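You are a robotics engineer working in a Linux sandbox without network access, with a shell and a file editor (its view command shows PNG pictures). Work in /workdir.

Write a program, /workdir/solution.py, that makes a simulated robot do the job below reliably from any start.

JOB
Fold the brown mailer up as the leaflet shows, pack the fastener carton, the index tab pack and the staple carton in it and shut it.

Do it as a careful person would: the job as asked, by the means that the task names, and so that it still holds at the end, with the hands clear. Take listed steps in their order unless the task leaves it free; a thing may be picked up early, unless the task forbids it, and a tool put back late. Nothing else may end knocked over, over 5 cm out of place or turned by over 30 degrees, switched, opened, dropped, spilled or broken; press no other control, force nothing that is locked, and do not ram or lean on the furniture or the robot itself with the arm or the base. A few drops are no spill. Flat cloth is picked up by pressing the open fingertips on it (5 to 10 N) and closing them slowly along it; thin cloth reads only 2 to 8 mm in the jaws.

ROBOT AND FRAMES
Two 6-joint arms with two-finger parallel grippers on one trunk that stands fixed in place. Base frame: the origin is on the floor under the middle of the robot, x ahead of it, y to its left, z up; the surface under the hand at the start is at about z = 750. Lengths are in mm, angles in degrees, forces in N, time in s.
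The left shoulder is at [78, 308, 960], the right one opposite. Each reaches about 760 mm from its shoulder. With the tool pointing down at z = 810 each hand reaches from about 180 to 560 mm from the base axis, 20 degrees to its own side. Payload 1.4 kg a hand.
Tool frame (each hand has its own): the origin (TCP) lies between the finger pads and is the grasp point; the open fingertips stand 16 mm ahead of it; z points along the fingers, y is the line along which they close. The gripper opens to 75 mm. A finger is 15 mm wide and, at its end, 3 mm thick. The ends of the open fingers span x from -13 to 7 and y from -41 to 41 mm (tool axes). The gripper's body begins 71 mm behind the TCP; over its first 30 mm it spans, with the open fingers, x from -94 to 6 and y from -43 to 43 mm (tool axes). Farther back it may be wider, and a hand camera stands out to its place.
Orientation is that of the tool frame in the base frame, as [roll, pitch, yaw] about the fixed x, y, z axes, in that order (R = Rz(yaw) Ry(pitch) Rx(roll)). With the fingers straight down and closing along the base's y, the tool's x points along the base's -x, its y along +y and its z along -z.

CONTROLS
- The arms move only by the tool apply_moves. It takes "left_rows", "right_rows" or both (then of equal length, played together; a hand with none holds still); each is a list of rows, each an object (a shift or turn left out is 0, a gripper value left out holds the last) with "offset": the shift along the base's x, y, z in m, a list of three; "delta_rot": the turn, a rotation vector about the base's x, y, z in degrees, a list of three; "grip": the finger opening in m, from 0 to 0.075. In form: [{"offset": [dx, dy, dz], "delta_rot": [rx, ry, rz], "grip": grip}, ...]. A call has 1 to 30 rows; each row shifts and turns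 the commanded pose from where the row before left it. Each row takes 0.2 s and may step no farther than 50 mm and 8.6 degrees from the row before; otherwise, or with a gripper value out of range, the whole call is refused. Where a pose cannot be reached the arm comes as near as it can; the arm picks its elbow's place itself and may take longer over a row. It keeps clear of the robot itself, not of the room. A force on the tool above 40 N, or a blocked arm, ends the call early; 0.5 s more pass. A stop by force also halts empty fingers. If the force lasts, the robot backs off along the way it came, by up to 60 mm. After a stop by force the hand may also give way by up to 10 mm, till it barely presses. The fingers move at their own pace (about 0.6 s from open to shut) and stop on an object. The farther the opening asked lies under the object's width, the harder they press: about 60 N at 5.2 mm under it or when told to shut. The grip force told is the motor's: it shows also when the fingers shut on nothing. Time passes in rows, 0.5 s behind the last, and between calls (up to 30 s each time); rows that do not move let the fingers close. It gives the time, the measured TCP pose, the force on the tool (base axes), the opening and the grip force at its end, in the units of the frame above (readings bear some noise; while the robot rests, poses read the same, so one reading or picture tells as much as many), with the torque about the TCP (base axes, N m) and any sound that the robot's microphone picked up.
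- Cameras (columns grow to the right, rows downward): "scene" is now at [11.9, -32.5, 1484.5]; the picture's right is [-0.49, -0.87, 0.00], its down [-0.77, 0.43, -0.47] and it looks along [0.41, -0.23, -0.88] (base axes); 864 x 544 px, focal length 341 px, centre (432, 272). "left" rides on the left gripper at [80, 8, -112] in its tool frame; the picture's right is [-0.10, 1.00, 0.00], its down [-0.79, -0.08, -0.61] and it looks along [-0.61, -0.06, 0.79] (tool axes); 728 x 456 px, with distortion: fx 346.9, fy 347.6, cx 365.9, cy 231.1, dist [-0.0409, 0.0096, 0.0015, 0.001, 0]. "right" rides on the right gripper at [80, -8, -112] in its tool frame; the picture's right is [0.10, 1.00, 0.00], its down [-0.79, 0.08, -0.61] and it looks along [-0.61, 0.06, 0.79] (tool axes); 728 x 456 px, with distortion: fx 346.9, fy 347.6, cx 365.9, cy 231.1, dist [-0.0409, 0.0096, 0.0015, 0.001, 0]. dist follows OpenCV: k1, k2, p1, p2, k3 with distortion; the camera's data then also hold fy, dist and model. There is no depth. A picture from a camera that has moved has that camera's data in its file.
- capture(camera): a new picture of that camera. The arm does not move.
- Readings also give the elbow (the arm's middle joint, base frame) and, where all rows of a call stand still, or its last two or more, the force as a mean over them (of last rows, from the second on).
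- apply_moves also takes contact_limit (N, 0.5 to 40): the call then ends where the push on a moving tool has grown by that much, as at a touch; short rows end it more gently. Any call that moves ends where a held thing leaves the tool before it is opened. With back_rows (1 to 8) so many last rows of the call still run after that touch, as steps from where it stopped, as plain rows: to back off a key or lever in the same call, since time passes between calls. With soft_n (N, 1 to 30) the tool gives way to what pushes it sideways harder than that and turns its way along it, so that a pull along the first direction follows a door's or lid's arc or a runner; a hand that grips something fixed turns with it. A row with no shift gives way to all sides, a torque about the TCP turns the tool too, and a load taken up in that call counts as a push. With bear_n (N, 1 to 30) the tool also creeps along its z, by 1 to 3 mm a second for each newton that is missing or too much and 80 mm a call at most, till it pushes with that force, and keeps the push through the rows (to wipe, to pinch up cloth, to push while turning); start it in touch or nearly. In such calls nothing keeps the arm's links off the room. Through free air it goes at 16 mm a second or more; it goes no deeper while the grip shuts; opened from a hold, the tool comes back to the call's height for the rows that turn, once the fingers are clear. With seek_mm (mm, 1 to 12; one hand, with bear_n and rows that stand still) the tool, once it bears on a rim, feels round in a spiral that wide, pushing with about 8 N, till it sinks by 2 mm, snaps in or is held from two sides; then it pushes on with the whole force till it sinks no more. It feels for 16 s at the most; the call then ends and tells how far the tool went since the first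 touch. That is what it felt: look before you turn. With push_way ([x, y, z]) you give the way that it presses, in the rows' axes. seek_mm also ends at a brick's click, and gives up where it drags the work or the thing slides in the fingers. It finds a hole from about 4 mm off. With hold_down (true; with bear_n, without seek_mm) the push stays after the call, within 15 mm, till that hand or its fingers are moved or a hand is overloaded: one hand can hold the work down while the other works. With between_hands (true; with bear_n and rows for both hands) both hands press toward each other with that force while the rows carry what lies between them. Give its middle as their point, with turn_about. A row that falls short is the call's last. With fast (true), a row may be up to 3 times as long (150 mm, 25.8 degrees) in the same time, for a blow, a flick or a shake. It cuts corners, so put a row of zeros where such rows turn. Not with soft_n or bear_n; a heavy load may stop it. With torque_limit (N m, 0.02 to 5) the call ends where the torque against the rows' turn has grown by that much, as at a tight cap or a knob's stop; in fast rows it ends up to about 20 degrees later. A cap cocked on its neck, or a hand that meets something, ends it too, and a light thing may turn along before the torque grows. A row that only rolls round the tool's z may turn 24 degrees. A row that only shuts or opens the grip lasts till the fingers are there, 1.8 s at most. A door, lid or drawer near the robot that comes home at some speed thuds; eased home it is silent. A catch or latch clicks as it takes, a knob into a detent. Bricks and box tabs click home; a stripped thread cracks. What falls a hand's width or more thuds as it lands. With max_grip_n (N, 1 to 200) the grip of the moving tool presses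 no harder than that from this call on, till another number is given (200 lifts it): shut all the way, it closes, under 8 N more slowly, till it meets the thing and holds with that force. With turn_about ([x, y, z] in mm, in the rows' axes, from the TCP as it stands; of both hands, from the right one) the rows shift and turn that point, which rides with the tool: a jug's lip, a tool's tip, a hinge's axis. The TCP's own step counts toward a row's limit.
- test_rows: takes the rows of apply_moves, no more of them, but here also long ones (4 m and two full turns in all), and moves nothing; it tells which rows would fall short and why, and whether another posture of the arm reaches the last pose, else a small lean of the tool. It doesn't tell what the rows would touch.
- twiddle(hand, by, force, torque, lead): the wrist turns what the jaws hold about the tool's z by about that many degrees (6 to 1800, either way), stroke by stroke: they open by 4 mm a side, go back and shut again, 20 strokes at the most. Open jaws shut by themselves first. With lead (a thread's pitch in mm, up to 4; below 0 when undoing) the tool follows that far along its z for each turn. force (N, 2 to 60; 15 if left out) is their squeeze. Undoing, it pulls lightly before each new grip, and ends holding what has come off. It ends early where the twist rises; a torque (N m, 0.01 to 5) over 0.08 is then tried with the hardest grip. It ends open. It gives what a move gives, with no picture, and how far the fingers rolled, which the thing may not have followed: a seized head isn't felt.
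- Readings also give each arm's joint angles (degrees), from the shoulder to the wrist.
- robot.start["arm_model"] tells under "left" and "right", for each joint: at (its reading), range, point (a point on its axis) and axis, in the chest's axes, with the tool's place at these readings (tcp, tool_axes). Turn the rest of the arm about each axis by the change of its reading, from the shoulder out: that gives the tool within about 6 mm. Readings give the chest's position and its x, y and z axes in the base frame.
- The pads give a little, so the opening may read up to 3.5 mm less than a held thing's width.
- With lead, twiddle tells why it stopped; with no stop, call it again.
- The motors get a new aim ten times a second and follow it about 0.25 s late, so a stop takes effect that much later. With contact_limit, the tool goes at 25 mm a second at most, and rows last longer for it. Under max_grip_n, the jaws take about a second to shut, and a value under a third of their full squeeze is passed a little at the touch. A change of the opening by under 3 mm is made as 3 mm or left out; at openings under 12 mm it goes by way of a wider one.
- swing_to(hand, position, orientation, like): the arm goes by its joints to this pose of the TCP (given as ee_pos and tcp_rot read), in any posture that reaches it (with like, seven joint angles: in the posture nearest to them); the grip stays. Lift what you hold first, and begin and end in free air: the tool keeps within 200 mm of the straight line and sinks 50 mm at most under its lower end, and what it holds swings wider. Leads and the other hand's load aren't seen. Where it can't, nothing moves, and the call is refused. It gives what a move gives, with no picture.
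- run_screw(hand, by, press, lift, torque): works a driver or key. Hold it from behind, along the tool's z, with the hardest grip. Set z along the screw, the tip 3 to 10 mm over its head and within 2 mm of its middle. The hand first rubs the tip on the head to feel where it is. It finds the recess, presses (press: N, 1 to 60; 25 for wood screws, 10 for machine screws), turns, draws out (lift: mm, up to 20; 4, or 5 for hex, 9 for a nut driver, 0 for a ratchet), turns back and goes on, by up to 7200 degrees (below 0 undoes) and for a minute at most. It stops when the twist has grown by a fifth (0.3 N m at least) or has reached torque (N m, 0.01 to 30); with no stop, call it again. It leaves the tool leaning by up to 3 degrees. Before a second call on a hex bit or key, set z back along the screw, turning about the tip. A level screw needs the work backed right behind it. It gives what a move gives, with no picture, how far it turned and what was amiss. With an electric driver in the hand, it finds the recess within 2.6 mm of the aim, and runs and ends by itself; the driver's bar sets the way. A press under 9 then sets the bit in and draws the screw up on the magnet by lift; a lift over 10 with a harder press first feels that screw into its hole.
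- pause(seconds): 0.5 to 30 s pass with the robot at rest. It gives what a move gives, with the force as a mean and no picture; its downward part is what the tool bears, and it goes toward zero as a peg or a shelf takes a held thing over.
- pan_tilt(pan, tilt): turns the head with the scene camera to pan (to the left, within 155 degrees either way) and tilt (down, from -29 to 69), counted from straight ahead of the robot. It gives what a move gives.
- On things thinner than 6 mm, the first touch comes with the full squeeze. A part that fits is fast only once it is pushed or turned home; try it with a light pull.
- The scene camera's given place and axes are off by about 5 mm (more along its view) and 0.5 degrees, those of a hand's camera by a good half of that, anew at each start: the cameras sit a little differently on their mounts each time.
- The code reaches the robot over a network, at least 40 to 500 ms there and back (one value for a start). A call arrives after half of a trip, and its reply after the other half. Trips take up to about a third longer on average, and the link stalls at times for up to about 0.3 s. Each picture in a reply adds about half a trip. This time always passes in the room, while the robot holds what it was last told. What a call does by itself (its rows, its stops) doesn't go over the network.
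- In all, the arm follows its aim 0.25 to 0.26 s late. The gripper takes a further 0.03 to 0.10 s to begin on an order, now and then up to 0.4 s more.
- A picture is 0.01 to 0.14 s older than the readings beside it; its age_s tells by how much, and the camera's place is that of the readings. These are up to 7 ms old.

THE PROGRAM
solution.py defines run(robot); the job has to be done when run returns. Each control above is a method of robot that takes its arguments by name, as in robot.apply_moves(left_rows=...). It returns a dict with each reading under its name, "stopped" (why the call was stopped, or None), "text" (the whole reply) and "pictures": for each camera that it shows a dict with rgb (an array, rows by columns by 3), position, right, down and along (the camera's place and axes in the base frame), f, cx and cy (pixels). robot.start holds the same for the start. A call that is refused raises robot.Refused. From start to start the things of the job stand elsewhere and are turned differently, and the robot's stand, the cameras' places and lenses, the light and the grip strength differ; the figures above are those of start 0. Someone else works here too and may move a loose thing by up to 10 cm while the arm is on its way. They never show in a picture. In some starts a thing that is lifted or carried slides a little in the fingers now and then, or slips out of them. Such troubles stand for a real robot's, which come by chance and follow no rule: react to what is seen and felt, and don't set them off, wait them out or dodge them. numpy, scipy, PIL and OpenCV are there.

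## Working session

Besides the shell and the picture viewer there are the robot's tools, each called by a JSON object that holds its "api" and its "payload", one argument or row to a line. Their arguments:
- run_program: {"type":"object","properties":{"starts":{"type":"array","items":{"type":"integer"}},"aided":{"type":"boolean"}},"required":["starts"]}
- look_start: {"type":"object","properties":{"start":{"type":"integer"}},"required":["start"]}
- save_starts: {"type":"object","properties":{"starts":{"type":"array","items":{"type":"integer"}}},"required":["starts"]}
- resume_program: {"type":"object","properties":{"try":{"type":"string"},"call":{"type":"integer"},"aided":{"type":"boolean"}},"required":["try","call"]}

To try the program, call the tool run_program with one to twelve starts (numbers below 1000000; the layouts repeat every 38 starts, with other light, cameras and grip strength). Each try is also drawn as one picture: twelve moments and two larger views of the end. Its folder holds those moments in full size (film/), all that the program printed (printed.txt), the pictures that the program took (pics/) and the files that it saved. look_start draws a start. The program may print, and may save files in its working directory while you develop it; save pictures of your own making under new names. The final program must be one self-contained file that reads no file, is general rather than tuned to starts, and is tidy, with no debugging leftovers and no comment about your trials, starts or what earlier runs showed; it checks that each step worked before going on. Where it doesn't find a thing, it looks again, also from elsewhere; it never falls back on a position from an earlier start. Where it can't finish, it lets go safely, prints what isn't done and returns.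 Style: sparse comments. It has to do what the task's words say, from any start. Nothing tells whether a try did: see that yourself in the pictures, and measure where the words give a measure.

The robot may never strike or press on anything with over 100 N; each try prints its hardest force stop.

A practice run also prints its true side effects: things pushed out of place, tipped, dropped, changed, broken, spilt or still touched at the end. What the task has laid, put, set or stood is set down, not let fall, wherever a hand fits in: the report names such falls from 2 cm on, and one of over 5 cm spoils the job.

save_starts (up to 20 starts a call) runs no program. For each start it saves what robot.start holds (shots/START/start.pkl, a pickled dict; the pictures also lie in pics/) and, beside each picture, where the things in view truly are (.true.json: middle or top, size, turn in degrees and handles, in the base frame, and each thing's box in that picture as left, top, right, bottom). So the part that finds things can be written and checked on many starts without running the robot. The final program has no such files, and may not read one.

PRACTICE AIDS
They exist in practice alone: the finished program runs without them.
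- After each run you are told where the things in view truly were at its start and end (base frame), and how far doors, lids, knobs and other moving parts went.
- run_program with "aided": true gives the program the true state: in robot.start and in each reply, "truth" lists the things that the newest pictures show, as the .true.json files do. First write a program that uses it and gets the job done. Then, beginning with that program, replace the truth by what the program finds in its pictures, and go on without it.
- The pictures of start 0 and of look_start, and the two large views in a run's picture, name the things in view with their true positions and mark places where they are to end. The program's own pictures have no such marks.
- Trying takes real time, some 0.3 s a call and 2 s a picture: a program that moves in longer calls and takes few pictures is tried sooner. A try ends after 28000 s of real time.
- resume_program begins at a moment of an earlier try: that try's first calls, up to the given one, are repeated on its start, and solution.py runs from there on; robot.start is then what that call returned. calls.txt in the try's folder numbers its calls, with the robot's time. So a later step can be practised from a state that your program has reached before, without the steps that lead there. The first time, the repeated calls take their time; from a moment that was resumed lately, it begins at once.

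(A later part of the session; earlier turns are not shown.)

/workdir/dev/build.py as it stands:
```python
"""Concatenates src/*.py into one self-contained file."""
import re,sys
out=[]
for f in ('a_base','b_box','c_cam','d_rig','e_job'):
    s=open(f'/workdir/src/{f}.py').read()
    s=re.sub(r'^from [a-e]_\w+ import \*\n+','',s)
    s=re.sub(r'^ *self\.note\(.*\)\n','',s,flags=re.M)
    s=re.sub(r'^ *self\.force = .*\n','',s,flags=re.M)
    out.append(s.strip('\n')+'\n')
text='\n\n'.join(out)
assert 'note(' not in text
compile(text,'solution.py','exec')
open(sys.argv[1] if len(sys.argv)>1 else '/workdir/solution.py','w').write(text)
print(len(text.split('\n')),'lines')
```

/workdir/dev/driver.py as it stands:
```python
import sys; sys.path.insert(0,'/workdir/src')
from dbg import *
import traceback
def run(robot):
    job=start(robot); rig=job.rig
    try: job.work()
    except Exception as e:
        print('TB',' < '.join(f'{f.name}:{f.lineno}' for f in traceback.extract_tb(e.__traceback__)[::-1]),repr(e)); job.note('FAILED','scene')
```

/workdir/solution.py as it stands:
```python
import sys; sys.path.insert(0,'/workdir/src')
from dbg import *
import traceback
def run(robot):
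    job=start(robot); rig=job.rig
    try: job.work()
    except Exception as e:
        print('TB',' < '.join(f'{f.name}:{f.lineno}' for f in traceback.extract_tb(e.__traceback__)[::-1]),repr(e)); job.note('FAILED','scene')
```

```bash
cd /workdir; cp -r src old/src_064; for s in 76 77 78 79; do echo == $s; grep -E "^Trouble|^TB|^Not done|^The mailer|!!" runs/064_start$s/out.txt | grep -v "heard: a click" | cut -c1-170; grep -E " (lifted|beside|flat .*ear|back [0-9]|tucked)" runs/064_start$s/out.txt | sed -E 's/M=\S+ \S+ //; s/ (F|lo|ro|lt|rt|li|ri|lw|rw)=[-0-9.]+//g' | cut -c1-150; done
```

```text
== 76
   !! 284 heard: click, click
   !! 322 stopped in row 7 (right hand): the held thing left the tool; the commanded pose is now the measured one
   !! 327 heard: click, click
   !! 356 stopped in row 8 (left hand): the held thing left the tool; the commanded pose is now the measured one
   !! 557 stopped in row 2 (left hand): the held thing left the tool; the commanded pose is now the measured one
The mailer is folded, packed and shut.
#107 259s lifted: t0 B=12.2 rfe=-26.6 lbe=70.5  L[-110.2   95.7   51.8]o0 R[43.7 24.  -0.6]o0
#110 262s beside: t0 B=12.2 rfe=-26.6 lbe=38.0  L[-152.5   91.6    7. ]o0 R[43.7 24.1 -0.6]o0
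#121 280s flat left back ear: t0 B=9.6 rfe=-26.6 lbe=166.9  L[-54.2  90.8  17. ]o0 R[43.8 24.2 -0.6]o0
#149 334s flat left front ear: t0 B=10.1 lfe=157.4 rfe=-26.6 lbe=99.1  L[-54.9 -40.1  41.2]o0 R[ 35.8 -61.3  43.3]o2
#181 394s flat right front ear: t0 B=10.6 lfe=93.4 rfe=161.2 lbe=99.1  L[-50.8 -66.6  41.9]o3 R[ 54.8 -46.1  38.1]o0
#194 418s lifted: t0 B=11.2 lfe=93.4 rfe=95.8 lbe=99.1 rbe=55.0  L[-51.2 -66.5  41.9]o3 R[117.4  92.9  47.3]o0
#197 422s beside: t0 B=10.5 lfe=93.4 rfe=95.8 lbe=99.1 rbe=28.4  L[-51.4 -66.6  41.9]o3 R[151.2  89.5   5.9]o0
#208 440s flat right back ear: t0 B=9.6 lfe=93.4 rfe=95.8 lbe=99.1 rbe=160.5  L[-51.4 -66.7  41.7]o3 R[56.4 87.5 19.2]o0
#255 535s back 91.0: t0 lfe=93.3 rfe=95.7 lbe=99.1  R[90.6 28.5 35.9]o2
#257 537s back 88.0: t0 B=87.3 lfe=93.3 rfe=95.7 lbe=99.1  R[90.4 31.4 38.1]o2
#266 550s back 88.0: t0 B=87.5 rfe=95.7  L[-231.3   -3.    -0.1]o0 R[90.5 30.6 38. ]o2
#563 1054s tucked: t0 L=81.6 T=97.1  L[ -5.9 -50.5  72.1]o60 R[30.1 67.7 28.5]o0
== 77
   !! 272 stopped in row 1 (left hand): the held thing left the tool; the commanded pose is now the measured one
   !! 277 heard: click, click
   !! 315 stopped in row 7 (right hand): the held thing left the tool; the commanded pose is now the measured one
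   !! 320 heard: click, click
The mailer is folded, packed and shut.
#97 242s lifted: t0 B=11.5 rfe=-28.3 lbe=30.8  L[-102.3   95.1   62. ]o0 R[43.7 23.5  0.5]o0
#100 246s beside: t0 B=11.5 rfe=-28.3 lbe=30.8  L[-152.1   92.8    9.2]o0 R[43.7 23.5  0.5]o0
#111 264s flat left back ear: t0 B=9.2 rfe=-28.3 lbe=156.7  L[-58.   90.4  21.3]o0 R[43.7 23.5  0.4]o0
#141 321s flat left front ear: t0 B=10.0 lfe=162.6 rfe=-28.2 lbe=93.0  L[-53.2 -42.2  43.7]o0 R[ 34.1 -61.4  43.3]o3
#172 381s flat right front ear: t0 B=10.6 lfe=96.6 rfe=162.7 lbe=93.0  L[-52.1 -65.   41.9]o3 R[ 55.  -46.2  40.1]o0
#186 407s lifted: t0 B=11.5 lfe=96.6 rfe=96.7 lbe=93.0 rbe=62.8  L[-52.1 -64.8  41.6]o3 R[112.8  95.6  50.3]o0
#189 411s beside: t0 B=10.6 lfe=96.6 rfe=96.7 lbe=93.0 rbe=33.5  L[-52.3 -64.8  41.6]o3 R[149.6  92.8   9.3]o0
#200 429s flat right back ear: t0 B=10.1 lfe=96.6 rfe=96.7 lbe=93.0 rbe=160.4  L[-52.5 -64.9  41.6]o3 R[55.4 89.3 20.8]o0
#245 524s back 93.0: t0 B=92.4 lfe=96.6 rfe=96.6 lbe=92.9  R[92.1 29.  36.6]o2
#247 525s back 89.5: t0 lfe=96.6 rfe=96.6 lbe=92.9  R[92.1 32.3 39.3]o2
#249 527s back 87.5: t0 B=86.8 lfe=96.6 rfe=96.6 lbe=92.9  R[91.9 33.4 39.9]o2
#258 540s back 87.5: t0 B=86.7 rfe=96.6  L[-230.9    0.5    0.2]o0 R[92.1 32.6 39.9]o2
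#535 1021s tucked: t0 L=82.7 T=96.3  L[ -4.3 -48.5  69.5]o60 R[29.3 63.9 31.2]o0
== 78
   !! 280 heard: click, click
   !! 318 stopped in row 7 (right hand): the held thing left the tool; the commanded pose is now the measured one
   !! 332 heard: click, click
The mailer is folded, packed and shut.
#105 264s lifted: t0 B=11.9 rfe=-27.2 lbe=63.4  L[-113.9   96.2   48.5]o0 R[43.1 21.5  0.3]o0
#108 269s beside: t0 B=11.9 rfe=-27.2 lbe=33.9  L[-151.9   94.6    5.4]o0 R[43.1 21.5  0.3]o0
#119 287s flat left back ear: t0 B=9.3 rfe=-27.2 lbe=162.8  L[-58.7  92.8  17. ]o0 R[43.  21.5  0.4]o0
#150 347s flat left front ear: t0 B=10.1 lfe=158.6 rfe=-27.2 lbe=96.6  L[-53.1 -37.8  41.1]o0 R[ 37.  -60.4  44. ]o2
#181 409s flat right front ear: t0 B=10.7 lfe=94.3 rfe=161.8 lbe=96.5  L[-49.4 -65.2  43.3]o2 R[ 54.8 -42.4  40.2]o0
#195 435s lifted: t0 B=9.8 lfe=94.3 rfe=96.2 rbe=62.6  L[-49.  -65.5  43.3]o2 R[114.8  94.3  49.7]o0
#198 439s beside: t0 lfe=94.3 rfe=96.2 lbe=96.5 rbe=33.3  L[-48.9 -65.5  43.3]o2 R[152.1  91.6   9. ]o0
#209 458s flat right back ear: t0 B=10.0 lfe=94.3 rfe=96.2 rbe=158.4  L[-48.9 -65.4  43.3]o2 R[59.  88.1 21.2]o0
#254 557s back 92.0: t0 B=92.4 lfe=94.2 rfe=96.2 lbe=96.5  R[90.7 27.2 34.9]o2
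#256 559s back 89.0: t0 lfe=94.2 rfe=96.2 lbe=96.5  R[92.  30.2 37.8]o2
#264 572s back 89.0: t0 rfe=96.1  L[-228.2   -2.2    0.9]o0 R[92.  29.4 37.4]o2
#536 1078s tucked: t0 L=80.5 T=98.0  L[ -5.7 -47.5  72.1]o60 R[31.1 65.9 29.8]o0
== 79
   !! 279 stopped in row 7 (left hand): the held thing left the tool; the commanded pose is now the measured one
   !! 284 heard: click, click
   !! 322 stopped in row 7 (right hand): the held thing left the tool; the commanded pose is now the measured one
   !! 327 heard: click, click
The mailer is folded, packed and shut.
#105 285s lifted: t0 B=12.6 rfe=-28.5 lbe=73.7  L[-109.4   92.3   56.1]o0 R[44.3 24.9  2. ]o0
#108 290s beside: t0 B=12.6 rfe=-28.5 lbe=40.3  L[-149.8   90.1    9. ]o0 R[44.2 25.   2.2]o0
#119 310s flat left back ear: t0 B=10.2 rfe=-28.4 lbe=161.0  L[-57.   87.8  19.8]o0 R[44.2 25.   2.1]o0
#150 375s flat left front ear: t0 B=10.9 lfe=159.5 rfe=-28.4 lbe=95.7  L[-53.5 -39.3  42.1]o0 R[ 36.5 -57.9  44.6]o3
#182 444s flat right front ear: t0 B=11.1 lfe=94.8 rfe=162.1 lbe=95.7  L[-46.5 -59.9  46. ]o3 R[ 55.3 -37.   38.8]o0
#196 473s lifted: t0 B=10.5 lfe=94.8 rfe=96.4 rbe=59.3  L[-46.6 -59.   46.2]o3 R[118.1  93.7  48.7]o0
#199 477s beside: t0 lfe=94.8 rfe=96.4 lbe=95.6 rbe=31.3  L[-46.7 -59.   46.2]o3 R[153.5  90.9   8.1]o0
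#210 498s flat right back ear: t0 B=10.6 lfe=94.8 rfe=96.4 rbe=161.0  L[-46.7 -58.9  46.2]o3 R[56.3 91.6 22.5]o0
#257 606s back 92.0: t0 B=91.9 lfe=94.7 rfe=96.3 lbe=95.6  R[89.5 26.8 36. ]o2
#259 608s back 88.5: t0 B=87.6 lfe=94.7 rfe=96.3 lbe=95.6  R[91.4 30.1 39. ]o2
#267 623s back 88.5: t0 B=87.7 rfe=96.3  L[-232.8   -3.1   -0.9]o0 R[91.8 29.4 38.2]o2
#534 1159s tucked: t0 L=85.8 T=93.6  L[ -6.1 -53.2  66.1]o60 R[30.9 68.6 27.8]o0
```

```bash
cd /workdir; python3 dev/build.py
```

```text
1898 lines
```

{"api": "run_program", "payload": {
  "starts": [80,81]
}}

```text
start 80: the program ran to its end; ended at 1186 s after 563 calls; force stops 0; side effects: none; picture: runs/065_start80/film.png
truly, at the start (base frame, mm): brown mailer middle [441.0, -270.0, 751.0], turned -134.0 degrees; fastener carton middle [340.0, 90.0, 766.0], turned -93.0 degrees; brown mailer inside top [444.0, -273.0, 753.0], turned -134.0 degrees; index tab pack middle [425.0, 90.0, 766.0], turned -90.0 degrees; staple carton middle [510.0, 90.0, 766.0], turned -87.0 degrees; brown mailer right front ear middle [295.0, -290.0, 751.0], turned to -0.0 degrees (shut 90.0, open 0.0); brown mailer front wall middle [375.0, -206.0, 751.0], turned to 0.0 degrees (shut 90.0, open 0.0); brown mailer right outer wall middle [352.0, -362.0, 751.0], turned to -0.0 degrees (shut 90.0, open 0.0); brown mailer right wall top middle [325.0, -389.0, 751.0], turned to 0.0 degrees (shut 90.0, open 0.0); brown mailer right inner wall middle [299.0, -416.0, 751.0], turned to 0.0 degrees (shut 90.0, open 0.0); brown mailer left front ear middle [456.0, -124.0, 751.0], turned to -0.0 degrees (shut 90.0, open 0.0); brown mailer right back ear middle [425.0, -416.0, 751.0], turned to 0.0 degrees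 (shut 90.0, open 0.0); brown mailer back wall middle [507.0, -334.0, 751.0], turned to -0.0 degrees (shut 90.0, open 0.0); brown mailer left outer wall middle [530.0, -178.0, 751.0], turned to -0.0 degrees (shut 90.0, open 0.0); brown mailer left wall top middle [556.0, -151.0, 751.0], turned to 0.0 degrees (shut 90.0, open 0.0); brown mailer left back ear middle [586.0, -250.0, 751.0], turned to 0.0 degrees (shut 90.0, open 0.0)
truly, at the end (base frame, mm): brown mailer middle [407.0, -109.0, 751.0], turned -82.0 degrees; staple carton middle [409.0, -112.0, 794.0], turned -81.0 degrees; brown mailer right front ear middle [387.0, -202.0, 785.0], turned to 89.5 degrees (shut 90.0, open 0.0); brown mailer right wall top middle [419.0, -198.0, 821.0], turned to 89.3 degrees (shut 90.0, open 0.0); brown mailer right outer wall middle [420.0, -201.0, 786.0], turned to 89.6 degrees (shut 90.0, open 0.0); brown mailer right inner wall middle [419.0, -194.0, 787.0], turned to 90.1 degrees (shut 90.0, open 0.0); brown mailer right lid wing middle [419.0, -186.0, 793.0], turned to 98.2 degrees (shut 90.0, open 0.0); brown mailer front wall middle [349.0, -117.0, 786.0], turned to 89.3 degrees (shut 90.0, open 0.0); brown mailer lid middle [407.0, -109.0, 818.0], turned to 91.3 degrees (shut 90.0, open 0.0); cleaning drawer middle [364.0, -700.0, 637.0], slid to 0.0 (shut 0.0, open 270.0); brown mailer back wall middle [463.0, -101.0, 786.0], turned to 91.1 degrees (shut 90.0, open 0.0)
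truly, parts that move: brown mailer right front ear turns from 90 (shut) to 0 (open) degrees: -0 at the start, -52.4 to 160.7 on the way, 89.5 at the end; brown mailer front wall turns from 90 (shut) to 0 (open) degrees: 0 at the start, -0.1 to 155 on the way, 89.3 at the end; brown mailer right outer wall turns from 90 (shut) to 0 (open) degrees: -0 at the start, -0 to 90.5 on the way, 89.6 at the end; brown mailer right wall top turns from 90 (shut) to 0 (open) degrees: 0 at the start, -0.1 to 98.1 on the way, 89.3 at the end; brown mailer right inner wall turns from 90 (shut) to 0 (open) degrees: 0 at the start, 0 to 110.3 on the way, 90.1 at the end; brown mailer left front ear turns from 90 (shut) to 0 (open) degrees: -0 at the start, -58.1 to 158.3 on the way, 89.8 at the end; brown mailer right back ear turns from 90 (shut) to 0 (open) degrees: 0 at the start, 0 to 166.3 on the way, 89.5 at the end; brown mailer back wall turns from 90 (shut) to 0 (open) degrees: -0 at the start, -0 to 91.1 on the way, 91.1 at the end
The mailer is folded, packed and shut.

start 81: the program ran to its end; ended at 1096 s after 506 calls; force stops 0; side effects: none; picture: runs/065_start81/film.png
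truly, at the start (base frame, mm): brown mailer middle [432.0, -125.0, 751.0], turned -87.0 degrees; fastener carton middle [340.0, 290.0, 766.0], turned -93.0 degrees; brown mailer inside top [436.0, -124.0, 753.0], turned -87.0 degrees; index tab pack middle [425.0, 290.0, 766.0], turned -90.0 degrees; staple carton middle [510.0, 290.0, 766.0], turned -87.0 degrees; brown mailer front wall middle [341.0, -130.0, 751.0], turned to 0.0 degrees (shut 90.0, open 0.0); brown mailer left front ear middle [335.0, -14.0, 751.0], turned to -0.0 degrees (shut 90.0, open 0.0); goods board middle [425.0, 290.0, 754.0], turned -90.0 degrees; brown mailer left outer wall middle [425.0, 3.0, 751.0], turned to -0.0 degrees (shut 90.0, open 0.0); brown mailer left inner wall middle [421.0, 78.0, 751.0], turned to 0.0 degrees (shut 90.0, open 0.0); brown mailer right front ear middle [348.0, -245.0, 751.0], turned to -0.0 degrees (shut 90.0, open 0.0); brown mailer left wall top middle [423.0, 41.0, 751.0], turned to 0.0 degrees (shut 90.0, open 0.0); brown mailer right outer wall middle [440.0, -252.0, 751.0], turned to -0.0 degrees (shut 90.0, open 0.0); brown mailer back wall middle [524.0, -119.0, 751.0], turned to -0.0 degrees (shut 90.0, open 0.0); brown mailer left back ear middle [516.0, -4.0, 751.0], turned to 0.0 degrees (shut 90.0, open 0.0); brown mailer right wall top middle [442.0, -290.0, 751.0], turned to 0.0 degrees (shut 90.0, open 0.0)
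truly, at the end (base frame, mm): brown mailer middle [403.0, -111.0, 751.0], turned -82.0 degrees; staple carton middle [402.0, -116.0, 794.0], turned -82.0 degrees; goods board middle [425.0, 290.0, 754.0], turned -90.0 degrees; brown mailer right front ear middle [384.0, -205.0, 785.0], turned to 89.5 degrees (shut 90.0, open 0.0); brown mailer right wall top middle [416.0, -200.0, 821.0], turned to 86.3 degrees (shut 90.0, open 0.0); brown mailer right outer wall middle [416.0, -204.0, 786.0], turned to 89.6 degrees (shut 90.0, open 0.0); cleaning drawer middle [364.0, -500.0, 637.0], slid to 0.0 (shut 0.0, open 270.0); brown mailer right inner wall middle [415.0, -197.0, 787.0], turned to 93.1 degrees (shut 90.0, open 0.0); brown mailer right lid wing middle [416.0, -189.0, 793.0], turned to 97.8 degrees (shut 90.0, open 0.0); stationery drawer middle [364.0, 300.0, 637.0], slid to 0.0 (shut 0.0, open 270.0); brown mailer front wall middle [345.0, -120.0, 786.0], turned to 89.3 degrees (shut 90.0, open 0.0); brown mailer lid middle [403.0, -111.0, 818.0], turned to 91.3 degrees (shut 90.0, open 0.0); dusting cloth middle [633.0, -568.0, 833.0], its own corners [[761.0, -551.0, 825.0], [751.0, -537.0, 830.0], [752.0, -534.0, 836.0], [752.0, -560.0, 841.0]], 27% lying open; brown mailer back wall middle [459.0, -103.0, 786.0], turned to 91.1 degrees (shut 90.0, open 0.0)
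truly, parts that move: brown mailer front wall turns from 90 (shut) to 0 (open) degrees: 0 at the start, 0 to 154.6 on the way, 89.3 at the end; brown mailer left front ear turns from 90 (shut) to 0 (open) degrees: -0 at the start, -56.8 to 158.4 on the way, 89.8 at the end; brown mailer left outer wall turns from 90 (shut) to 0 (open) degrees: -0 at the start, -1.1 to 90.4 on the way, 89.6 at the end; brown mailer left inner wall turns from 90 (shut) to 0 (open) degrees: 0 at the start, 0 to 109.6 on the way, 96.8 at the end; brown mailer right front ear turns from 90 (shut) to 0 (open) degrees: -0 at the start, -51.6 to 158.2 on the way, 89.5 at the end; brown mailer left wall top turns from 90 (shut) to 0 (open) degrees: 0 at the start, 0 to 97.4 on the way, 82.6 at the end; brown mailer right outer wall turns from 90 (shut) to 0 (open) degrees: -0 at the start, -0 to 90.4 on the way, 89.6 at the end; brown mailer back wall turns from 90 (shut) to 0 (open) degrees: -0 at the start, -0 to 92.4 on the way, 91.1 at the end
The mailer is folded, packed and shut.
```

```bash
cd /workdir; cat runs/065_start8?/printed.txt
```

```text
The mailer is folded, packed and shut.
The mailer is folded, packed and shut.
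```

View /workdir/runs/065_start80/film.png

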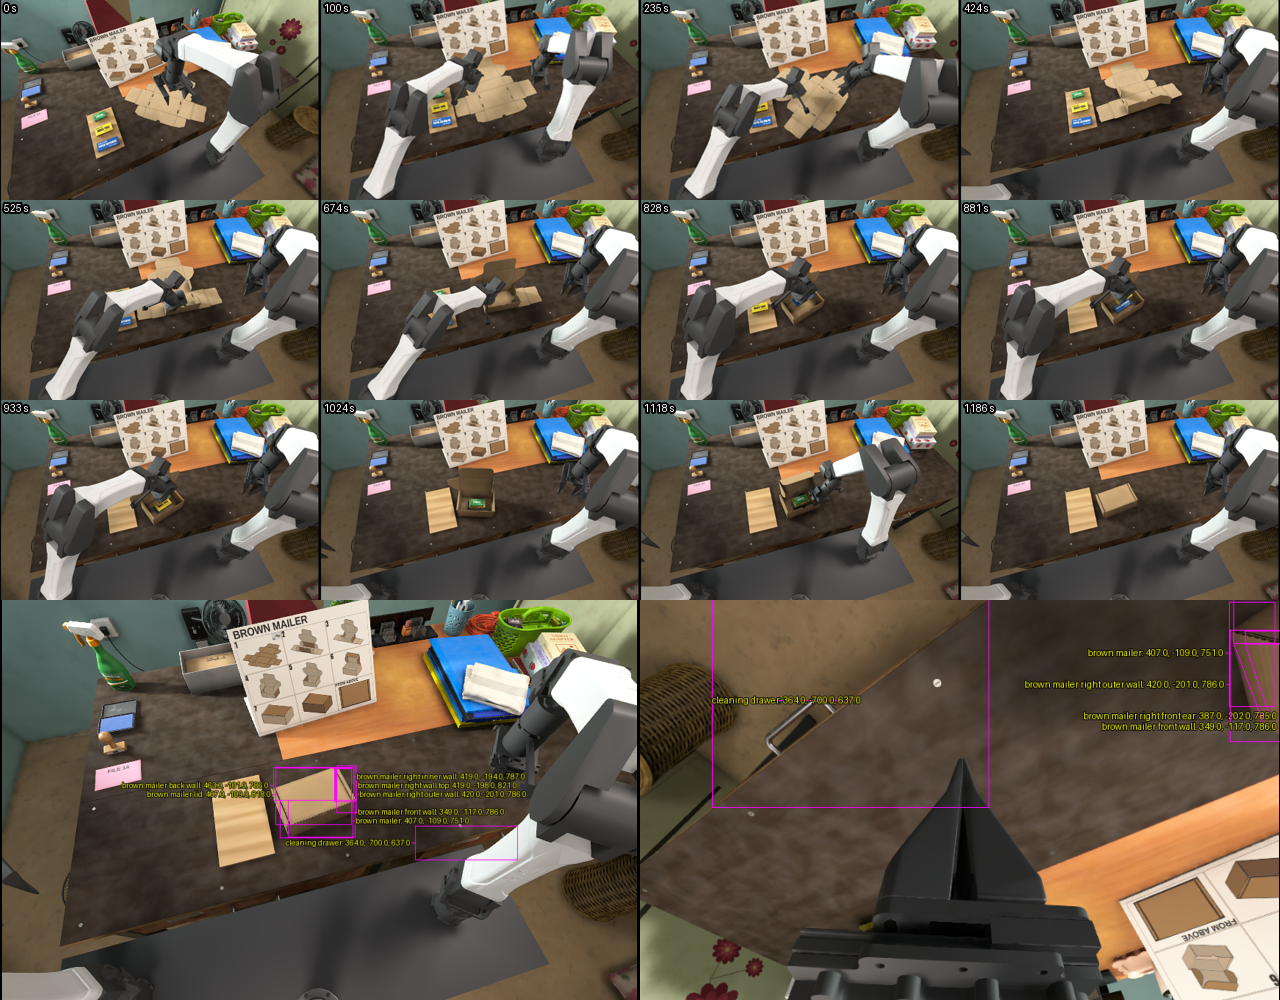

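```bash
cd /workdir; cp solution.py old/solution_065.py; cp dev/driver.py solution.py
```

```text
(no output)
```

```bash
cd /workdir; ls; ls src dev; wc -l src/*.py; cat dev/driver.py | head -80; ls runs | tail -8
```

```text
dev
old
pics
runs
shots
solution.py
src
start0
dev:
D.pkl
__pycache__
blank.py
bot.py
build.py
bw.pkl
bw.py
bw2.py
bw3.py
c1.py
c2.py
c3.py
c4.py
c5.py
calres.py
driver.py
dry.py
f1.py
f2.py
f3.py
f4.py
f5.py
f6.py
f7.py
f8.py
f9.py
f_drag.py
fake.py
g
g1.py
g2.py
g3.py
g4.py
g5.py
g6.py
g7.py
g8.py
geo.py
grip.py
kin.py
lagfit.py
lib.py
m0.jpg
m12.jpg
m24.jpg
m36.jpg
o
o2
opt.py
plan1.py
poses.pkl
probe.pkl
probe1.py
probe2.pkl
probe3.py
probe4.py
probeb.pkl
probeb2.pkl
show.py
spheres.pkl
stiff.pkl
stiff.py
t1.py
t2.py
t3.py
t4.py
tab.py
tops.py
v.png
v1.py
v2.png
v2.py
views.pkl
vis.py

src:
__pycache__
a_base.py
b_box.py
c_cam.py
d_rig.py
dbg.py
e_job.py
  254 src/a_base.py
   75 src/b_box.py
  405 src/c_cam.py
  208 src/d_rig.py
  110 src/dbg.py
 1003 src/e_job.py
 2055 total
import sys; sys.path.insert(0,'/workdir/src')
from dbg import *
import traceback
def run(robot):
    job=start(robot); rig=job.rig
    try: job.work()
    except Exception as e:
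        print('TB',' < '.join(f'{f.name}:{f.lineno}' for f in traceback.extract_tb(e.__traceback__)[::-1]),repr(e)); job.note('FAILED','scene')
063_start74
063_start75
064_start76
064_start77
064_start78
064_start79
065_start80
065_start81
```

{"api": "run_program", "payload": {
  "starts": [82,83,84,85,86,87,88,89,90,91,92,93],
  "aided": true
}}

```text
start 82: the program ran to its end; ended at 1074 s after 564 calls; force stops 0; side effects: none; picture: runs/066_start82/film.png
truly, at the start (base frame, mm): brown mailer middle [433.0, -245.0, 751.0], turned -97.0 degrees; fastener carton middle [390.0, 190.0, 766.0], turned -93.0 degrees; brown mailer inside top [436.0, -246.0, 753.0], turned -97.0 degrees; index tab pack middle [475.0, 190.0, 766.0], turned -90.0 degrees; staple carton middle [560.0, 190.0, 766.0], turned -87.0 degrees; brown mailer front wall middle [341.0, -234.0, 751.0], turned to 0.0 degrees (shut 90.0, open 0.0); brown mailer left front ear middle [356.0, -120.0, 751.0], turned to -0.0 degrees (shut 90.0, open 0.0); brown mailer left outer wall middle [448.0, -118.0, 751.0], turned to -0.0 degrees (shut 90.0, open 0.0); brown mailer right front ear middle [329.0, -349.0, 751.0], turned to -0.0 degrees (shut 90.0, open 0.0); brown mailer left wall top middle [452.0, -80.0, 751.0], turned to 0.0 degrees (shut 90.0, open 0.0); brown mailer left inner wall middle [456.0, -43.0, 751.0], turned to 0.0 degrees (shut 90.0, open 0.0); brown mailer back wall middle [524.0, -256.0, 751.0], turned to -0.0 degrees (shut 90.0, open 0.0); brown mailer right outer wall middle [417.0, -372.0, 751.0], turned to -0.0 degrees (shut 90.0, open 0.0); brown mailer left back ear middle [536.0, -141.0, 751.0], turned to 0.0 degrees (shut 90.0, open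 0.0); brown mailer right wall top middle [413.0, -410.0, 751.0], turned to 0.0 degrees (shut 90.0, open 0.0); brown mailer right back ear middle [509.0, -370.0, 751.0], turned to 0.0 degrees (shut 90.0, open 0.0)
truly, at the end (base frame, mm): brown mailer middle [405.0, -100.0, 751.0], turned -80.0 degrees; index tab pack middle [408.0, -103.0, 778.0], turned -78.0 degrees; staple carton middle [407.0, -102.0, 794.0], turned -78.0 degrees; brown mailer right front ear middle [388.0, -194.0, 785.0], turned to 89.5 degrees (shut 90.0, open 0.0); brown mailer right wall top middle [420.0, -189.0, 821.0], turned to 84.5 degrees (shut 90.0, open 0.0); brown mailer right outer wall middle [421.0, -192.0, 786.0], turned to 89.6 degrees (shut 90.0, open 0.0); brown mailer right inner wall middle [420.0, -185.0, 787.0], turned to 94.9 degrees (shut 90.0, open 0.0); brown mailer right lid wing middle [420.0, -177.0, 793.0], turned to 97.3 degrees (shut 90.0, open 0.0); brown mailer right back ear middle [451.0, -184.0, 784.0], turned to 89.5 degrees (shut 90.0, open 0.0); cleaning drawer middle [413.0, -600.0, 637.0], slid to 0.0 (shut 0.0, open 270.0); brown mailer front wall middle [348.0, -110.0, 786.0], turned to 89.3 degrees (shut 90.0, open 0.0); brown mailer tuck flap middle [351.0, -109.0, 785.0], turned to 88.4 degrees (shut 90.0, open 0.0); brown mailer lid middle [405.0, -100.0, 818.0], turned to 91.3 degrees (shut 90.0, open 0.0); goods board middle [475.0, 190.0, 754.0], turned -90.0 degrees; brown mailer back wall middle [461.0, -91.0, 786.0], turned to 91.1 degrees (shut 90.0, open 0.0)
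truly, parts that move: brown mailer front wall turns from 90 (shut) to 0 (open) degrees: 0 at the start, -0.1 to 154.6 on the way, 89.3 at the end; brown mailer left front ear turns from 90 (shut) to 0 (open) degrees: -0 at the start, -56.8 to 159.8 on the way, 89.7 at the end; brown mailer left outer wall turns from 90 (shut) to 0 (open) degrees: -0 at the start, -1.5 to 90.5 on the way, 89.6 at the end; brown mailer right front ear turns from 90 (shut) to 0 (open) degrees: -0 at the start, -51.4 to 158.6 on the way, 89.5 at the end; brown mailer left wall top turns from 90 (shut) to 0 (open) degrees: 0 at the start, -0.5 to 98.2 on the way, 88.4 at the end; brown mailer left inner wall turns from 90 (shut) to 0 (open) degrees: 0 at the start, -0.4 to 110.2 on the way, 91 at the end; brown mailer back wall turns from 90 (shut) to 0 (open) degrees: -0 at the start, -0 to 91.1 on the way, 91.1 at the end; brown mailer right outer wall turns from 90 (shut) to 0 (open) degrees: -0 at the start, -0.1 to 90.4 on the way, 89.6 at the end

start 83: the program ran to its end; ended at 1147 s after 559 calls; force stops 0; side effects: none; picture: runs/066_start83/film.png
truly, at the start (base frame, mm): brown mailer middle [325.0, -214.0, 751.0], turned -99.0 degrees; fastener carton middle [340.0, 140.0, 766.0], turned -93.0 degrees; brown mailer inside top [329.0, -215.0, 753.0], turned -99.0 degrees; index tab pack middle [425.0, 140.0, 766.0], turned -90.0 degrees; staple carton middle [510.0, 140.0, 766.0], turned -87.0 degrees; brown mailer back wall middle [416.0, -229.0, 751.0], turned to -0.0 degrees (shut 90.0, open 0.0); brown mailer left outer wall middle [346.0, -88.0, 751.0], turned to -0.0 degrees (shut 90.0, open 0.0); brown mailer left back ear middle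 [433.0, -115.0, 751.0], turned to 0.0 degrees (shut 90.0, open 0.0); brown mailer front wall middle [235.0, -200.0, 751.0], turned to 0.0 degrees (shut 90.0, open 0.0); goods board middle [425.0, 140.0, 754.0], turned -90.0 degrees; brown mailer left inner wall middle [358.0, -14.0, 751.0], turned to 0.0 degrees (shut 90.0, open 0.0); brown mailer left wall top middle [352.0, -51.0, 751.0], turned to 0.0 degrees (shut 90.0, open 0.0); brown mailer left front ear middle [254.0, -86.0, 751.0], turned to -0.0 degrees (shut 90.0, open 0.0); brown mailer right outer wall middle [305.0, -341.0, 751.0], turned to -0.0 degrees (shut 90.0, open 0.0); brown mailer right back ear middle [396.0, -343.0, 751.0], turned to 0.0 degrees (shut 90.0, open 0.0); brown mailer lid middle [505.0, -244.0, 751.0], turned to -0.0 degrees (shut 90.0, open 0.0)
truly, at the end (base frame, mm): brown mailer middle [394.0, -98.0, 751.0], turned -80.0 degrees; index tab pack middle [396.0, -98.0, 778.0], turned -80.0 degrees; staple carton middle [397.0, -99.0, 794.0], turned -79.0 degrees; brown mailer right front ear middle [378.0, -192.0, 785.0], turned to 89.5 degrees (shut 90.0, open 0.0); brown mailer right wall top middle [410.0, -187.0, 821.0], turned to 87.0 degrees (shut 90.0, open 0.0); brown mailer right outer wall middle [410.0, -190.0, 786.0], turned to 89.6 degrees (shut 90.0, open 0.0); brown mailer right inner wall middle [409.0, -183.0, 787.0], turned to 92.4 degrees (shut 90.0, open 0.0); brown mailer right lid wing middle [409.0, -175.0, 793.0], turned to 97.4 degrees (shut 90.0, open 0.0); brown mailer right back ear middle [440.0, -182.0, 784.0], turned to 89.5 degrees (shut 90.0, open 0.0); brown mailer front wall middle [337.0, -108.0, 786.0], turned to 89.3 degrees (shut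 90.0, open 0.0); brown mailer tuck flap middle [340.0, -107.0, 785.0], turned to 88.4 degrees (shut 90.0, open 0.0); cleaning drawer middle [363.0, -650.0, 637.0], slid to 0.0 (shut 0.0, open 270.0); brown mailer lid middle [395.0, -98.0, 818.0], turned to 91.3 degrees (shut 90.0, open 0.0); goods board middle [425.0, 140.0, 754.0], turned -90.0 degrees; brown mailer back wall middle [451.0, -88.0, 786.0], turned to 91.1 degrees (shut 90.0, open 0.0)
truly, parts that move: brown mailer back wall turns from 90 (shut) to 0 (open) degrees: -0 at the start, -0 to 92.4 on the way, 91.1 at the end; brown mailer left outer wall turns from 90 (shut) to 0 (open) degrees: -0 at the start, -1.8 to 90.4 on the way, 89.7 at the end; brown mailer left back ear turns from 90 (shut) to 0 (open) degrees: 0 at the start, -0.8 to 163.2 on the way, 89.5 at the end; brown mailer front wall turns from 90 (shut) to 0 (open) degrees: 0 at the start, 0 to 154.5 on the way, 89.3 at the end; brown mailer left inner wall turns from 90 (shut) to 0 (open) degrees: 0 at the start, 0 to 108.8 on the way, 97 at the end; brown mailer left wall top turns from 90 (shut) to 0 (open) degrees: 0 at the start, 0 to 98.1 on the way, 82.4 at the end; brown mailer left front ear turns from 90 (shut) to 0 (open) degrees: -0 at the start, -56.5 to 158.5 on the way, 89.8 at the end; brown mailer right outer wall turns from 90 (shut) to 0 (open) degrees: -0 at the start, -0 to 90.4 on the way, 89.6 at the end

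start 84: the program ran to its end; ended at 1100 s after 572 calls; force stops 0; side effects: none; picture: runs/066_start84/film.png
truly, at the start (base frame, mm): brown mailer middle [457.0, -180.0, 751.0], turned -45.0 degrees; fastener carton middle [440.0, 190.0, 766.0], turned -93.0 degrees; brown mailer inside top [460.0, -177.0, 753.0], turned -45.0 degrees; index tab pack middle [525.0, 190.0, 766.0], turned -90.0 degrees; staple carton middle [610.0, 190.0, 766.0], turned -87.0 degrees; brown mailer left front ear middle [311.0, -163.0, 751.0], turned to -0.0 degrees (shut 90.0, open 0.0); brown mailer left outer wall middle [366.0, -90.0, 751.0], turned to -0.0 degrees (shut 90.0, open 0.0); brown mailer left wall top middle [339.0, -64.0, 751.0], turned to 0.0 degrees (shut 90.0, open 0.0); brown mailer left inner wall middle [313.0, -37.0, 751.0], turned to 0.0 degrees (shut 90.0, open 0.0); brown mailer front wall middle [393.0, -245.0, 751.0], turned to 0.0 degrees (shut 90.0, open 0.0); brown mailer left back ear middle [438.0, -34.0, 751.0], turned to 0.0 degrees (shut 90.0, open 0.0); brown mailer back wall middle [522.0, -115.0, 751.0], turned to -0.0 degrees (shut 90.0, open 0.0); brown mailer right front ear middle [476.0, -326.0, 751.0], turned to -0.0 degrees (shut 90.0, open 0.0); brown mailer left lid wing middle [509.0, 25.0, 751.0], turned to 0.0 degrees (shut 90.0, open 0.0); brown mailer right outer wall middle [548.0, -270.0, 751.0], turned to -0.0 degrees (shut 90.0, open 0.0); brown mailer lid middle [585.0, -50.0, 751.0], turned to 0.0 degrees (shut 90.0, open 0.0)
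truly, at the end (base frame, mm): brown mailer middle [394.0, -112.0, 751.0], turned -82.0 degrees; index tab pack middle [402.0, -116.0, 778.0], turned -82.0 degrees; staple carton middle [396.0, -111.0, 794.0], turned -81.0 degrees; brown mailer right front ear middle [375.0, -206.0, 785.0], turned to 89.5 degrees (shut 90.0, open 0.0); brown mailer right wall top middle [407.0, -201.0, 821.0], turned to 85.9 degrees (shut 90.0, open 0.0); brown mailer right outer wall middle [407.0, -205.0, 786.0], turned to 89.6 degrees (shut 90.0, open 0.0); brown mailer right inner wall middle [406.0, -198.0, 787.0], turned to 93.5 degrees (shut 90.0, open 0.0); brown mailer right lid wing middle [406.0, -190.0, 793.0], turned to 96.8 degrees (shut 90.0, open 0.0); brown mailer right back ear middle [437.0, -197.0, 784.0], turned to 89.5 degrees (shut 90.0, open 0.0); brown mailer front wall middle [337.0, -120.0, 786.0], turned to 89.3 degrees (shut 90.0, open 0.0); brown mailer tuck flap middle [340.0, -119.0, 785.0], turned to 88.4 degrees (shut 90.0, open 0.0); brown mailer lid middle [395.0, -112.0, 818.0], turned to 91.3 degrees (shut 90.0, open 0.0); goods board middle [525.0, 190.0, 754.0], turned -90.0 degrees; cleaning drawer middle [463.0, -600.0, 637.0], slid to 0.0 (shut 0.0, open 270.0); stationery drawer middle [464.0, 200.0, 637.0], slid to 0.0 (shut 0.0, open 270.0); brown mailer back wall middle [451.0, -104.0, 786.0], turned to 91.1 degrees (shut 90.0, open 0.0)
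truly, parts that move: brown mailer left front ear turns from 90 (shut) to 0 (open) degrees: -0 at the start, -57.6 to 154.7 on the way, 89.5 at the end; brown mailer left outer wall turns from 90 (shut) to 0 (open) degrees: -0 at the start, -1.4 to 90.4 on the way, 89.7 at the end; brown mailer left wall top turns from 90 (shut) to 0 (open) degrees: 0 at the start, 0 to 98.1 on the way, 82.3 at the end; brown mailer left inner wall turns from 90 (shut) to 0 (open) degrees: 0 at the start, 0 to 109.7 on the way, 97.1 at the end; brown mailer front wall turns from 90 (shut) to 0 (open) degrees: 0 at the start, -0.2 to 154.8 on the way, 89.3 at the end; brown mailer left back ear turns from 90 (shut) to 0 (open) degrees: 0 at the start, 0 to 159.6 on the way, 89.5 at the end; brown mailer back wall turns from 90 (shut) to 0 (open) degrees: -0 at the start, -0 to 92.4 on the way, 91.1 at the end; brown mailer right front ear turns from 90 (shut) to 0 (open) degrees: -0 at the start, -51.9 to 157.5 on the way, 89.5 at the end

start 85: the program ran to its end; ended at 794 s after 346 calls; force stops 1, the hardest at 40 N; side effects: none; picture: runs/066_start85/film.png
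truly, at the start (base frame, mm): brown mailer middle [469.0, -154.0, 751.0], turned -89.0 degrees; fastener carton middle [446.0, 197.0, 766.0], turned -95.0 degrees; brown mailer inside top [473.0, -154.0, 753.0], turned -89.0 degrees; index tab pack middle [531.0, 195.0, 766.0], turned -91.0 degrees; staple carton middle [615.0, 193.0, 766.0], turned -88.0 degrees; brown mailer left front ear middle [377.0, -40.0, 751.0], turned to -0.0 degrees (shut 90.0, open 0.0); brown mailer front wall middle [378.0, -155.0, 751.0], turned to 0.0 degrees (shut 90.0, open 0.0); brown mailer left outer wall middle [468.0, -26.0, 751.0], turned to -0.0 degrees (shut 90.0, open 0.0); brown mailer right front ear middle [380.0, -271.0, 751.0], turned to -0.0 degrees (shut 90.0, open 0.0); brown mailer left wall top middle [467.0, 12.0, 751.0], turned to 0.0 degrees (shut 90.0, open 0.0); brown mailer left inner wall middle [467.0, 49.0, 751.0], turned to 0.0 degrees (shut 90.0, open 0.0); brown mailer right outer wall middle [471.0, -282.0, 751.0], turned to -0.0 degrees (shut 90.0, open 0.0); brown mailer left back ear middle [559.0, -37.0, 751.0], turned to 0.0 degrees (shut 90.0, open 0.0); brown mailer back wall middle [562.0, -153.0, 751.0], turned to -0.0 degrees (shut 90.0, open 0.0); brown mailer right wall top middle [472.0, -320.0, 751.0], turned to 0.0 degrees (shut 90.0, open 0.0); brown mailer right back ear middle [562.0, -268.0, 751.0], turned to 0.0 degrees (shut 90.0, open 0.0)
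truly, at the end (base frame, mm): brown mailer middle [368.0, -330.0, 790.0], turned -78.0 degrees; fastener carton middle [446.0, 197.0, 766.0], turned -95.0 degrees; brown mailer inside top [372.0, -329.0, 788.0], turned -78.0 degrees; index tab pack middle [531.0, 195.0, 766.0], turned -91.0 degrees; staple carton middle [615.0, 193.0, 766.0], turned -88.0 degrees; brown mailer front wall middle [346.0, -334.0, 856.0], turned to 84.4 degrees (shut 90.0, open 0.0); brown mailer right front ear middle [385.0, -421.0, 840.0], turned to 82.2 degrees (shut 90.0, open 0.0); brown mailer right outer wall middle [395.0, -455.0, 790.0], turned to 0.1 degrees (shut 90.0, open 0.0); brown mailer right wall top middle [403.0, -492.0, 791.0], turned to -0.1 degrees (shut 90.0, open 0.0); brown mailer right inner wall middle [411.0, -528.0, 791.0], turned to 0.0 degrees (shut 90.0, open 0.0); brown mailer left front ear middle [347.0, -242.0, 840.0], turned to 89.0 degrees (shut 90.0, open 0.0); brown mailer right back ear middle [462.0, -402.0, 778.0], turned to 88.0 degrees (shut 90.0, open 0.0); brown mailer left inner wall middle [393.0, -218.0, 843.0], turned to 62.1 degrees (shut 90.0, open 0.0); brown mailer left outer wall middle [361.0, -213.0, 810.0], turned to 50.4 degrees (shut 90.0, open 0.0); brown mailer back wall middle [444.0, -313.0, 752.0], turned to 41.7 degrees (shut 90.0, open 0.0); brown mailer left wall top middle [376.0, -188.0, 832.0], turned to 48.1 degrees (shut 90.0, open 0.0)
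truly, parts that move: brown mailer left front ear turns from 90 (shut) to 0 (open) degrees: -0 at the start, -58.9 to 162.7 on the way, 89 at the end; brown mailer front wall turns from 90 (shut) to 0 (open) degrees: 0 at the start, -0.1 to 155.2 on the way, 84.4 at the end; brown mailer left outer wall turns from 90 (shut) to 0 (open) degrees: -0 at the start, -0.8 to 90.7 on the way, 50.4 at the end; brown mailer right front ear turns from 90 (shut) to 0 (open) degrees: -0 at the start, -54.2 to 165.6 on the way, 82.2 at the end; brown mailer left wall top turns from 90 (shut) to 0 (open) degrees: 0 at the start, 0 to 91 on the way, 48.1 at the end; brown mailer left inner wall turns from 90 (shut) to 0 (open) degrees: 0 at the start, 0 to 111.3 on the way, 62.1 at the end; brown mailer right outer wall turns from 90 (shut) to 0 (open) degrees: -0 at the start, -0 to 4.7 on the way, 0.1 at the end; brown mailer left back ear turns from 90 (shut) to 0 (open) degrees: 0 at the start, -0.3 to 164 on the way, 89 at the end

start 86: the program ran to its end; ended at 1006 s after 531 calls; force stops 0; side effects: none; picture: runs/066_start86/film.png
truly, at the start (base frame, mm): brown mailer middle [385.0, -183.0, 751.0], turned -72.0 degrees; fastener carton middle [339.0, 251.0, 766.0], turned -95.0 degrees; brown mailer inside top [388.0, -182.0, 753.0], turned -72.0 degrees; index tab pack middle [424.0, 249.0, 766.0], turned -91.0 degrees; staple carton middle [509.0, 247.0, 766.0], turned -88.0 degrees; goods board middle [424.0, 249.0, 754.0], turned -91.0 degrees; brown mailer left front ear middle [263.0, -101.0, 751.0], turned to -0.0 degrees (shut 90.0, open 0.0); brown mailer left outer wall middle [345.0, -62.0, 751.0], turned to -0.0 degrees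 (shut 90.0, open 0.0); brown mailer left wall top middle [333.0, -26.0, 751.0], turned to 0.0 degrees (shut 90.0, open 0.0); brown mailer left inner wall middle [322.0, 10.0, 751.0], turned to 0.0 degrees (shut 90.0, open 0.0); brown mailer front wall middle [297.0, -212.0, 751.0], turned to 0.0 degrees (shut 90.0, open 0.0); brown mailer left back ear middle [435.0, -46.0, 751.0], turned to 0.0 degrees (shut 90.0, open 0.0); stationery drawer middle [364.0, 250.0, 637.0], slid to 0.0 (shut 0.0, open 270.0); brown mailer back wall middle [472.0, -155.0, 751.0], turned to -0.0 degrees (shut 90.0, open 0.0); brown mailer left lid wing middle [525.0, -25.0, 751.0], turned to 0.0 degrees (shut 90.0, open 0.0); brown mailer right front ear middle [334.0, -321.0, 751.0], turned to -0.0 degrees (shut 90.0, open 0.0)
truly, at the end (base frame, mm): brown mailer middle [413.0, -110.0, 751.0], turned -84.0 degrees; fastener carton middle [420.0, -113.0, 761.0], turned -82.0 degrees; index tab pack middle [416.0, -118.0, 778.0], turned -83.0 degrees; staple carton middle [420.0, -116.0, 794.0], turned -82.0 degrees; goods board middle [424.0, 249.0, 754.0], turned -91.0 degrees; brown mailer right front ear middle [391.0, -204.0, 785.0], turned to 89.5 degrees (shut 90.0, open 0.0); brown mailer right wall top middle [423.0, -200.0, 821.0], turned to 85.7 degrees (shut 90.0, open 0.0); brown mailer right outer wall middle [423.0, -203.0, 786.0], turned to 89.6 degrees (shut 90.0, open 0.0); brown mailer right inner wall middle [422.0, -196.0, 787.0], turned to 93.7 degrees (shut 90.0, open 0.0); cleaning drawer middle [363.0, -550.0, 637.0], slid to 0.0 (shut 0.0, open 270.0); brown mailer right lid wing middle [423.0, -189.0, 793.0], turned to 96.8 degrees (shut 90.0, open 0.0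); brown mailer right back ear middle [454.0, -196.0, 784.0], turned to 89.5 degrees (shut 90.0, open 0.0); brown mailer front wall middle [355.0, -117.0, 786.0], turned to 89.3 degrees (shut 90.0, open 0.0); stationery drawer middle [364.0, 250.0, 637.0], slid to 0.0 (shut 0.0, open 270.0); brown mailer tuck flap middle [358.0, -116.0, 785.0], turned to 88.4 degrees (shut 90.0, open 0.0); brown mailer lid middle [413.0, -110.0, 818.0], turned to 91.3 degrees (shut 90.0, open 0.0)
truly, parts that move: brown mailer left front ear turns from 90 (shut) to 0 (open) degrees: -0 at the start, -58.3 to 157.6 on the way, 89.8 at the end; brown mailer left outer wall turns from 90 (shut) to 0 (open) degrees: -0 at the start, -1.5 to 90.3 on the way, 89.7 at the end; brown mailer left wall top turns from 90 (shut) to 0 (open) degrees: 0 at the start, -0.2 to 94.4 on the way, 82.1 at the end; brown mailer left inner wall turns from 90 (shut) to 0 (open) degrees: 0 at the start, 0 to 108.8 on the way, 97.2 at the end; brown mailer front wall turns from 90 (shut) to 0 (open) degrees: 0 at the start, 0 to 155.1 on the way, 89.3 at the end; brown mailer left back ear turns from 90 (shut) to 0 (open) degrees: 0 at the start, -0.7 to 165.2 on the way, 89.5 at the end; stationery drawer slides from 0 (shut) to 270 (open) mm: 0 at the start, 0 to 0 on the way, 0 at the end; brown mailer back wall turns from 90 (shut) to 0 (open) degrees: -0 at the start, -0 to 92.4 on the way, 91.1 at the end

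start 87: the program ran to its end; ended at 1073 s after 556 calls; force stops 0; side effects: none; picture: runs/066_start87/film.png
truly, at the start (base frame, mm): brown mailer middle [436.0, -132.0, 751.0], turned -90.0 degrees; fastener carton middle [390.0, 290.0, 766.0], turned -93.0 degrees; brown mailer inside top [440.0, -132.0, 753.0], turned -90.0 degrees; index tab pack middle [475.0, 290.0, 766.0], turned -90.0 degrees; staple carton middle [560.0, 290.0, 766.0], turned -87.0 degrees; brown mailer front wall middle [344.0, -132.0, 751.0], turned to 0.0 degrees (shut 90.0, open 0.0); brown mailer left front ear middle [345.0, -16.0, 751.0], turned to -0.0 degrees (shut 90.0, open 0.0); brown mailer left outer wall middle [435.0, -4.0, 751.0], turned to -0.0 degrees (shut 90.0, open 0.0); brown mailer right front ear middle [345.0, -247.0, 751.0], turned to -0.0 degrees (shut 90.0, open 0.0); brown mailer left wall top middle [435.0, 34.0, 751.0], turned to 0.0 degrees (shut 90.0, open 0.0); brown mailer right outer wall middle [436.0, -260.0, 751.0], turned to -0.0 degrees (shut 90.0, open 0.0); brown mailer left inner wall middle [435.0, 71.0, 751.0], turned to 0.0 degrees (shut 90.0, open 0.0); brown mailer back wall middle [528.0, -131.0, 751.0], turned to -0.0 degrees (shut 90.0, open 0.0); brown mailer left back ear middle [526.0, -16.0, 751.0], turned to 0.0 degrees (shut 90.0, open 0.0); brown mailer right wall top middle [436.0, -297.0, 751.0], turned to 0.0 degrees (shut 90.0, open 0.0); brown mailer right back ear middle [526.0, -247.0, 751.0], turned to 0.0 degrees (shut 90.0, open 0.0)
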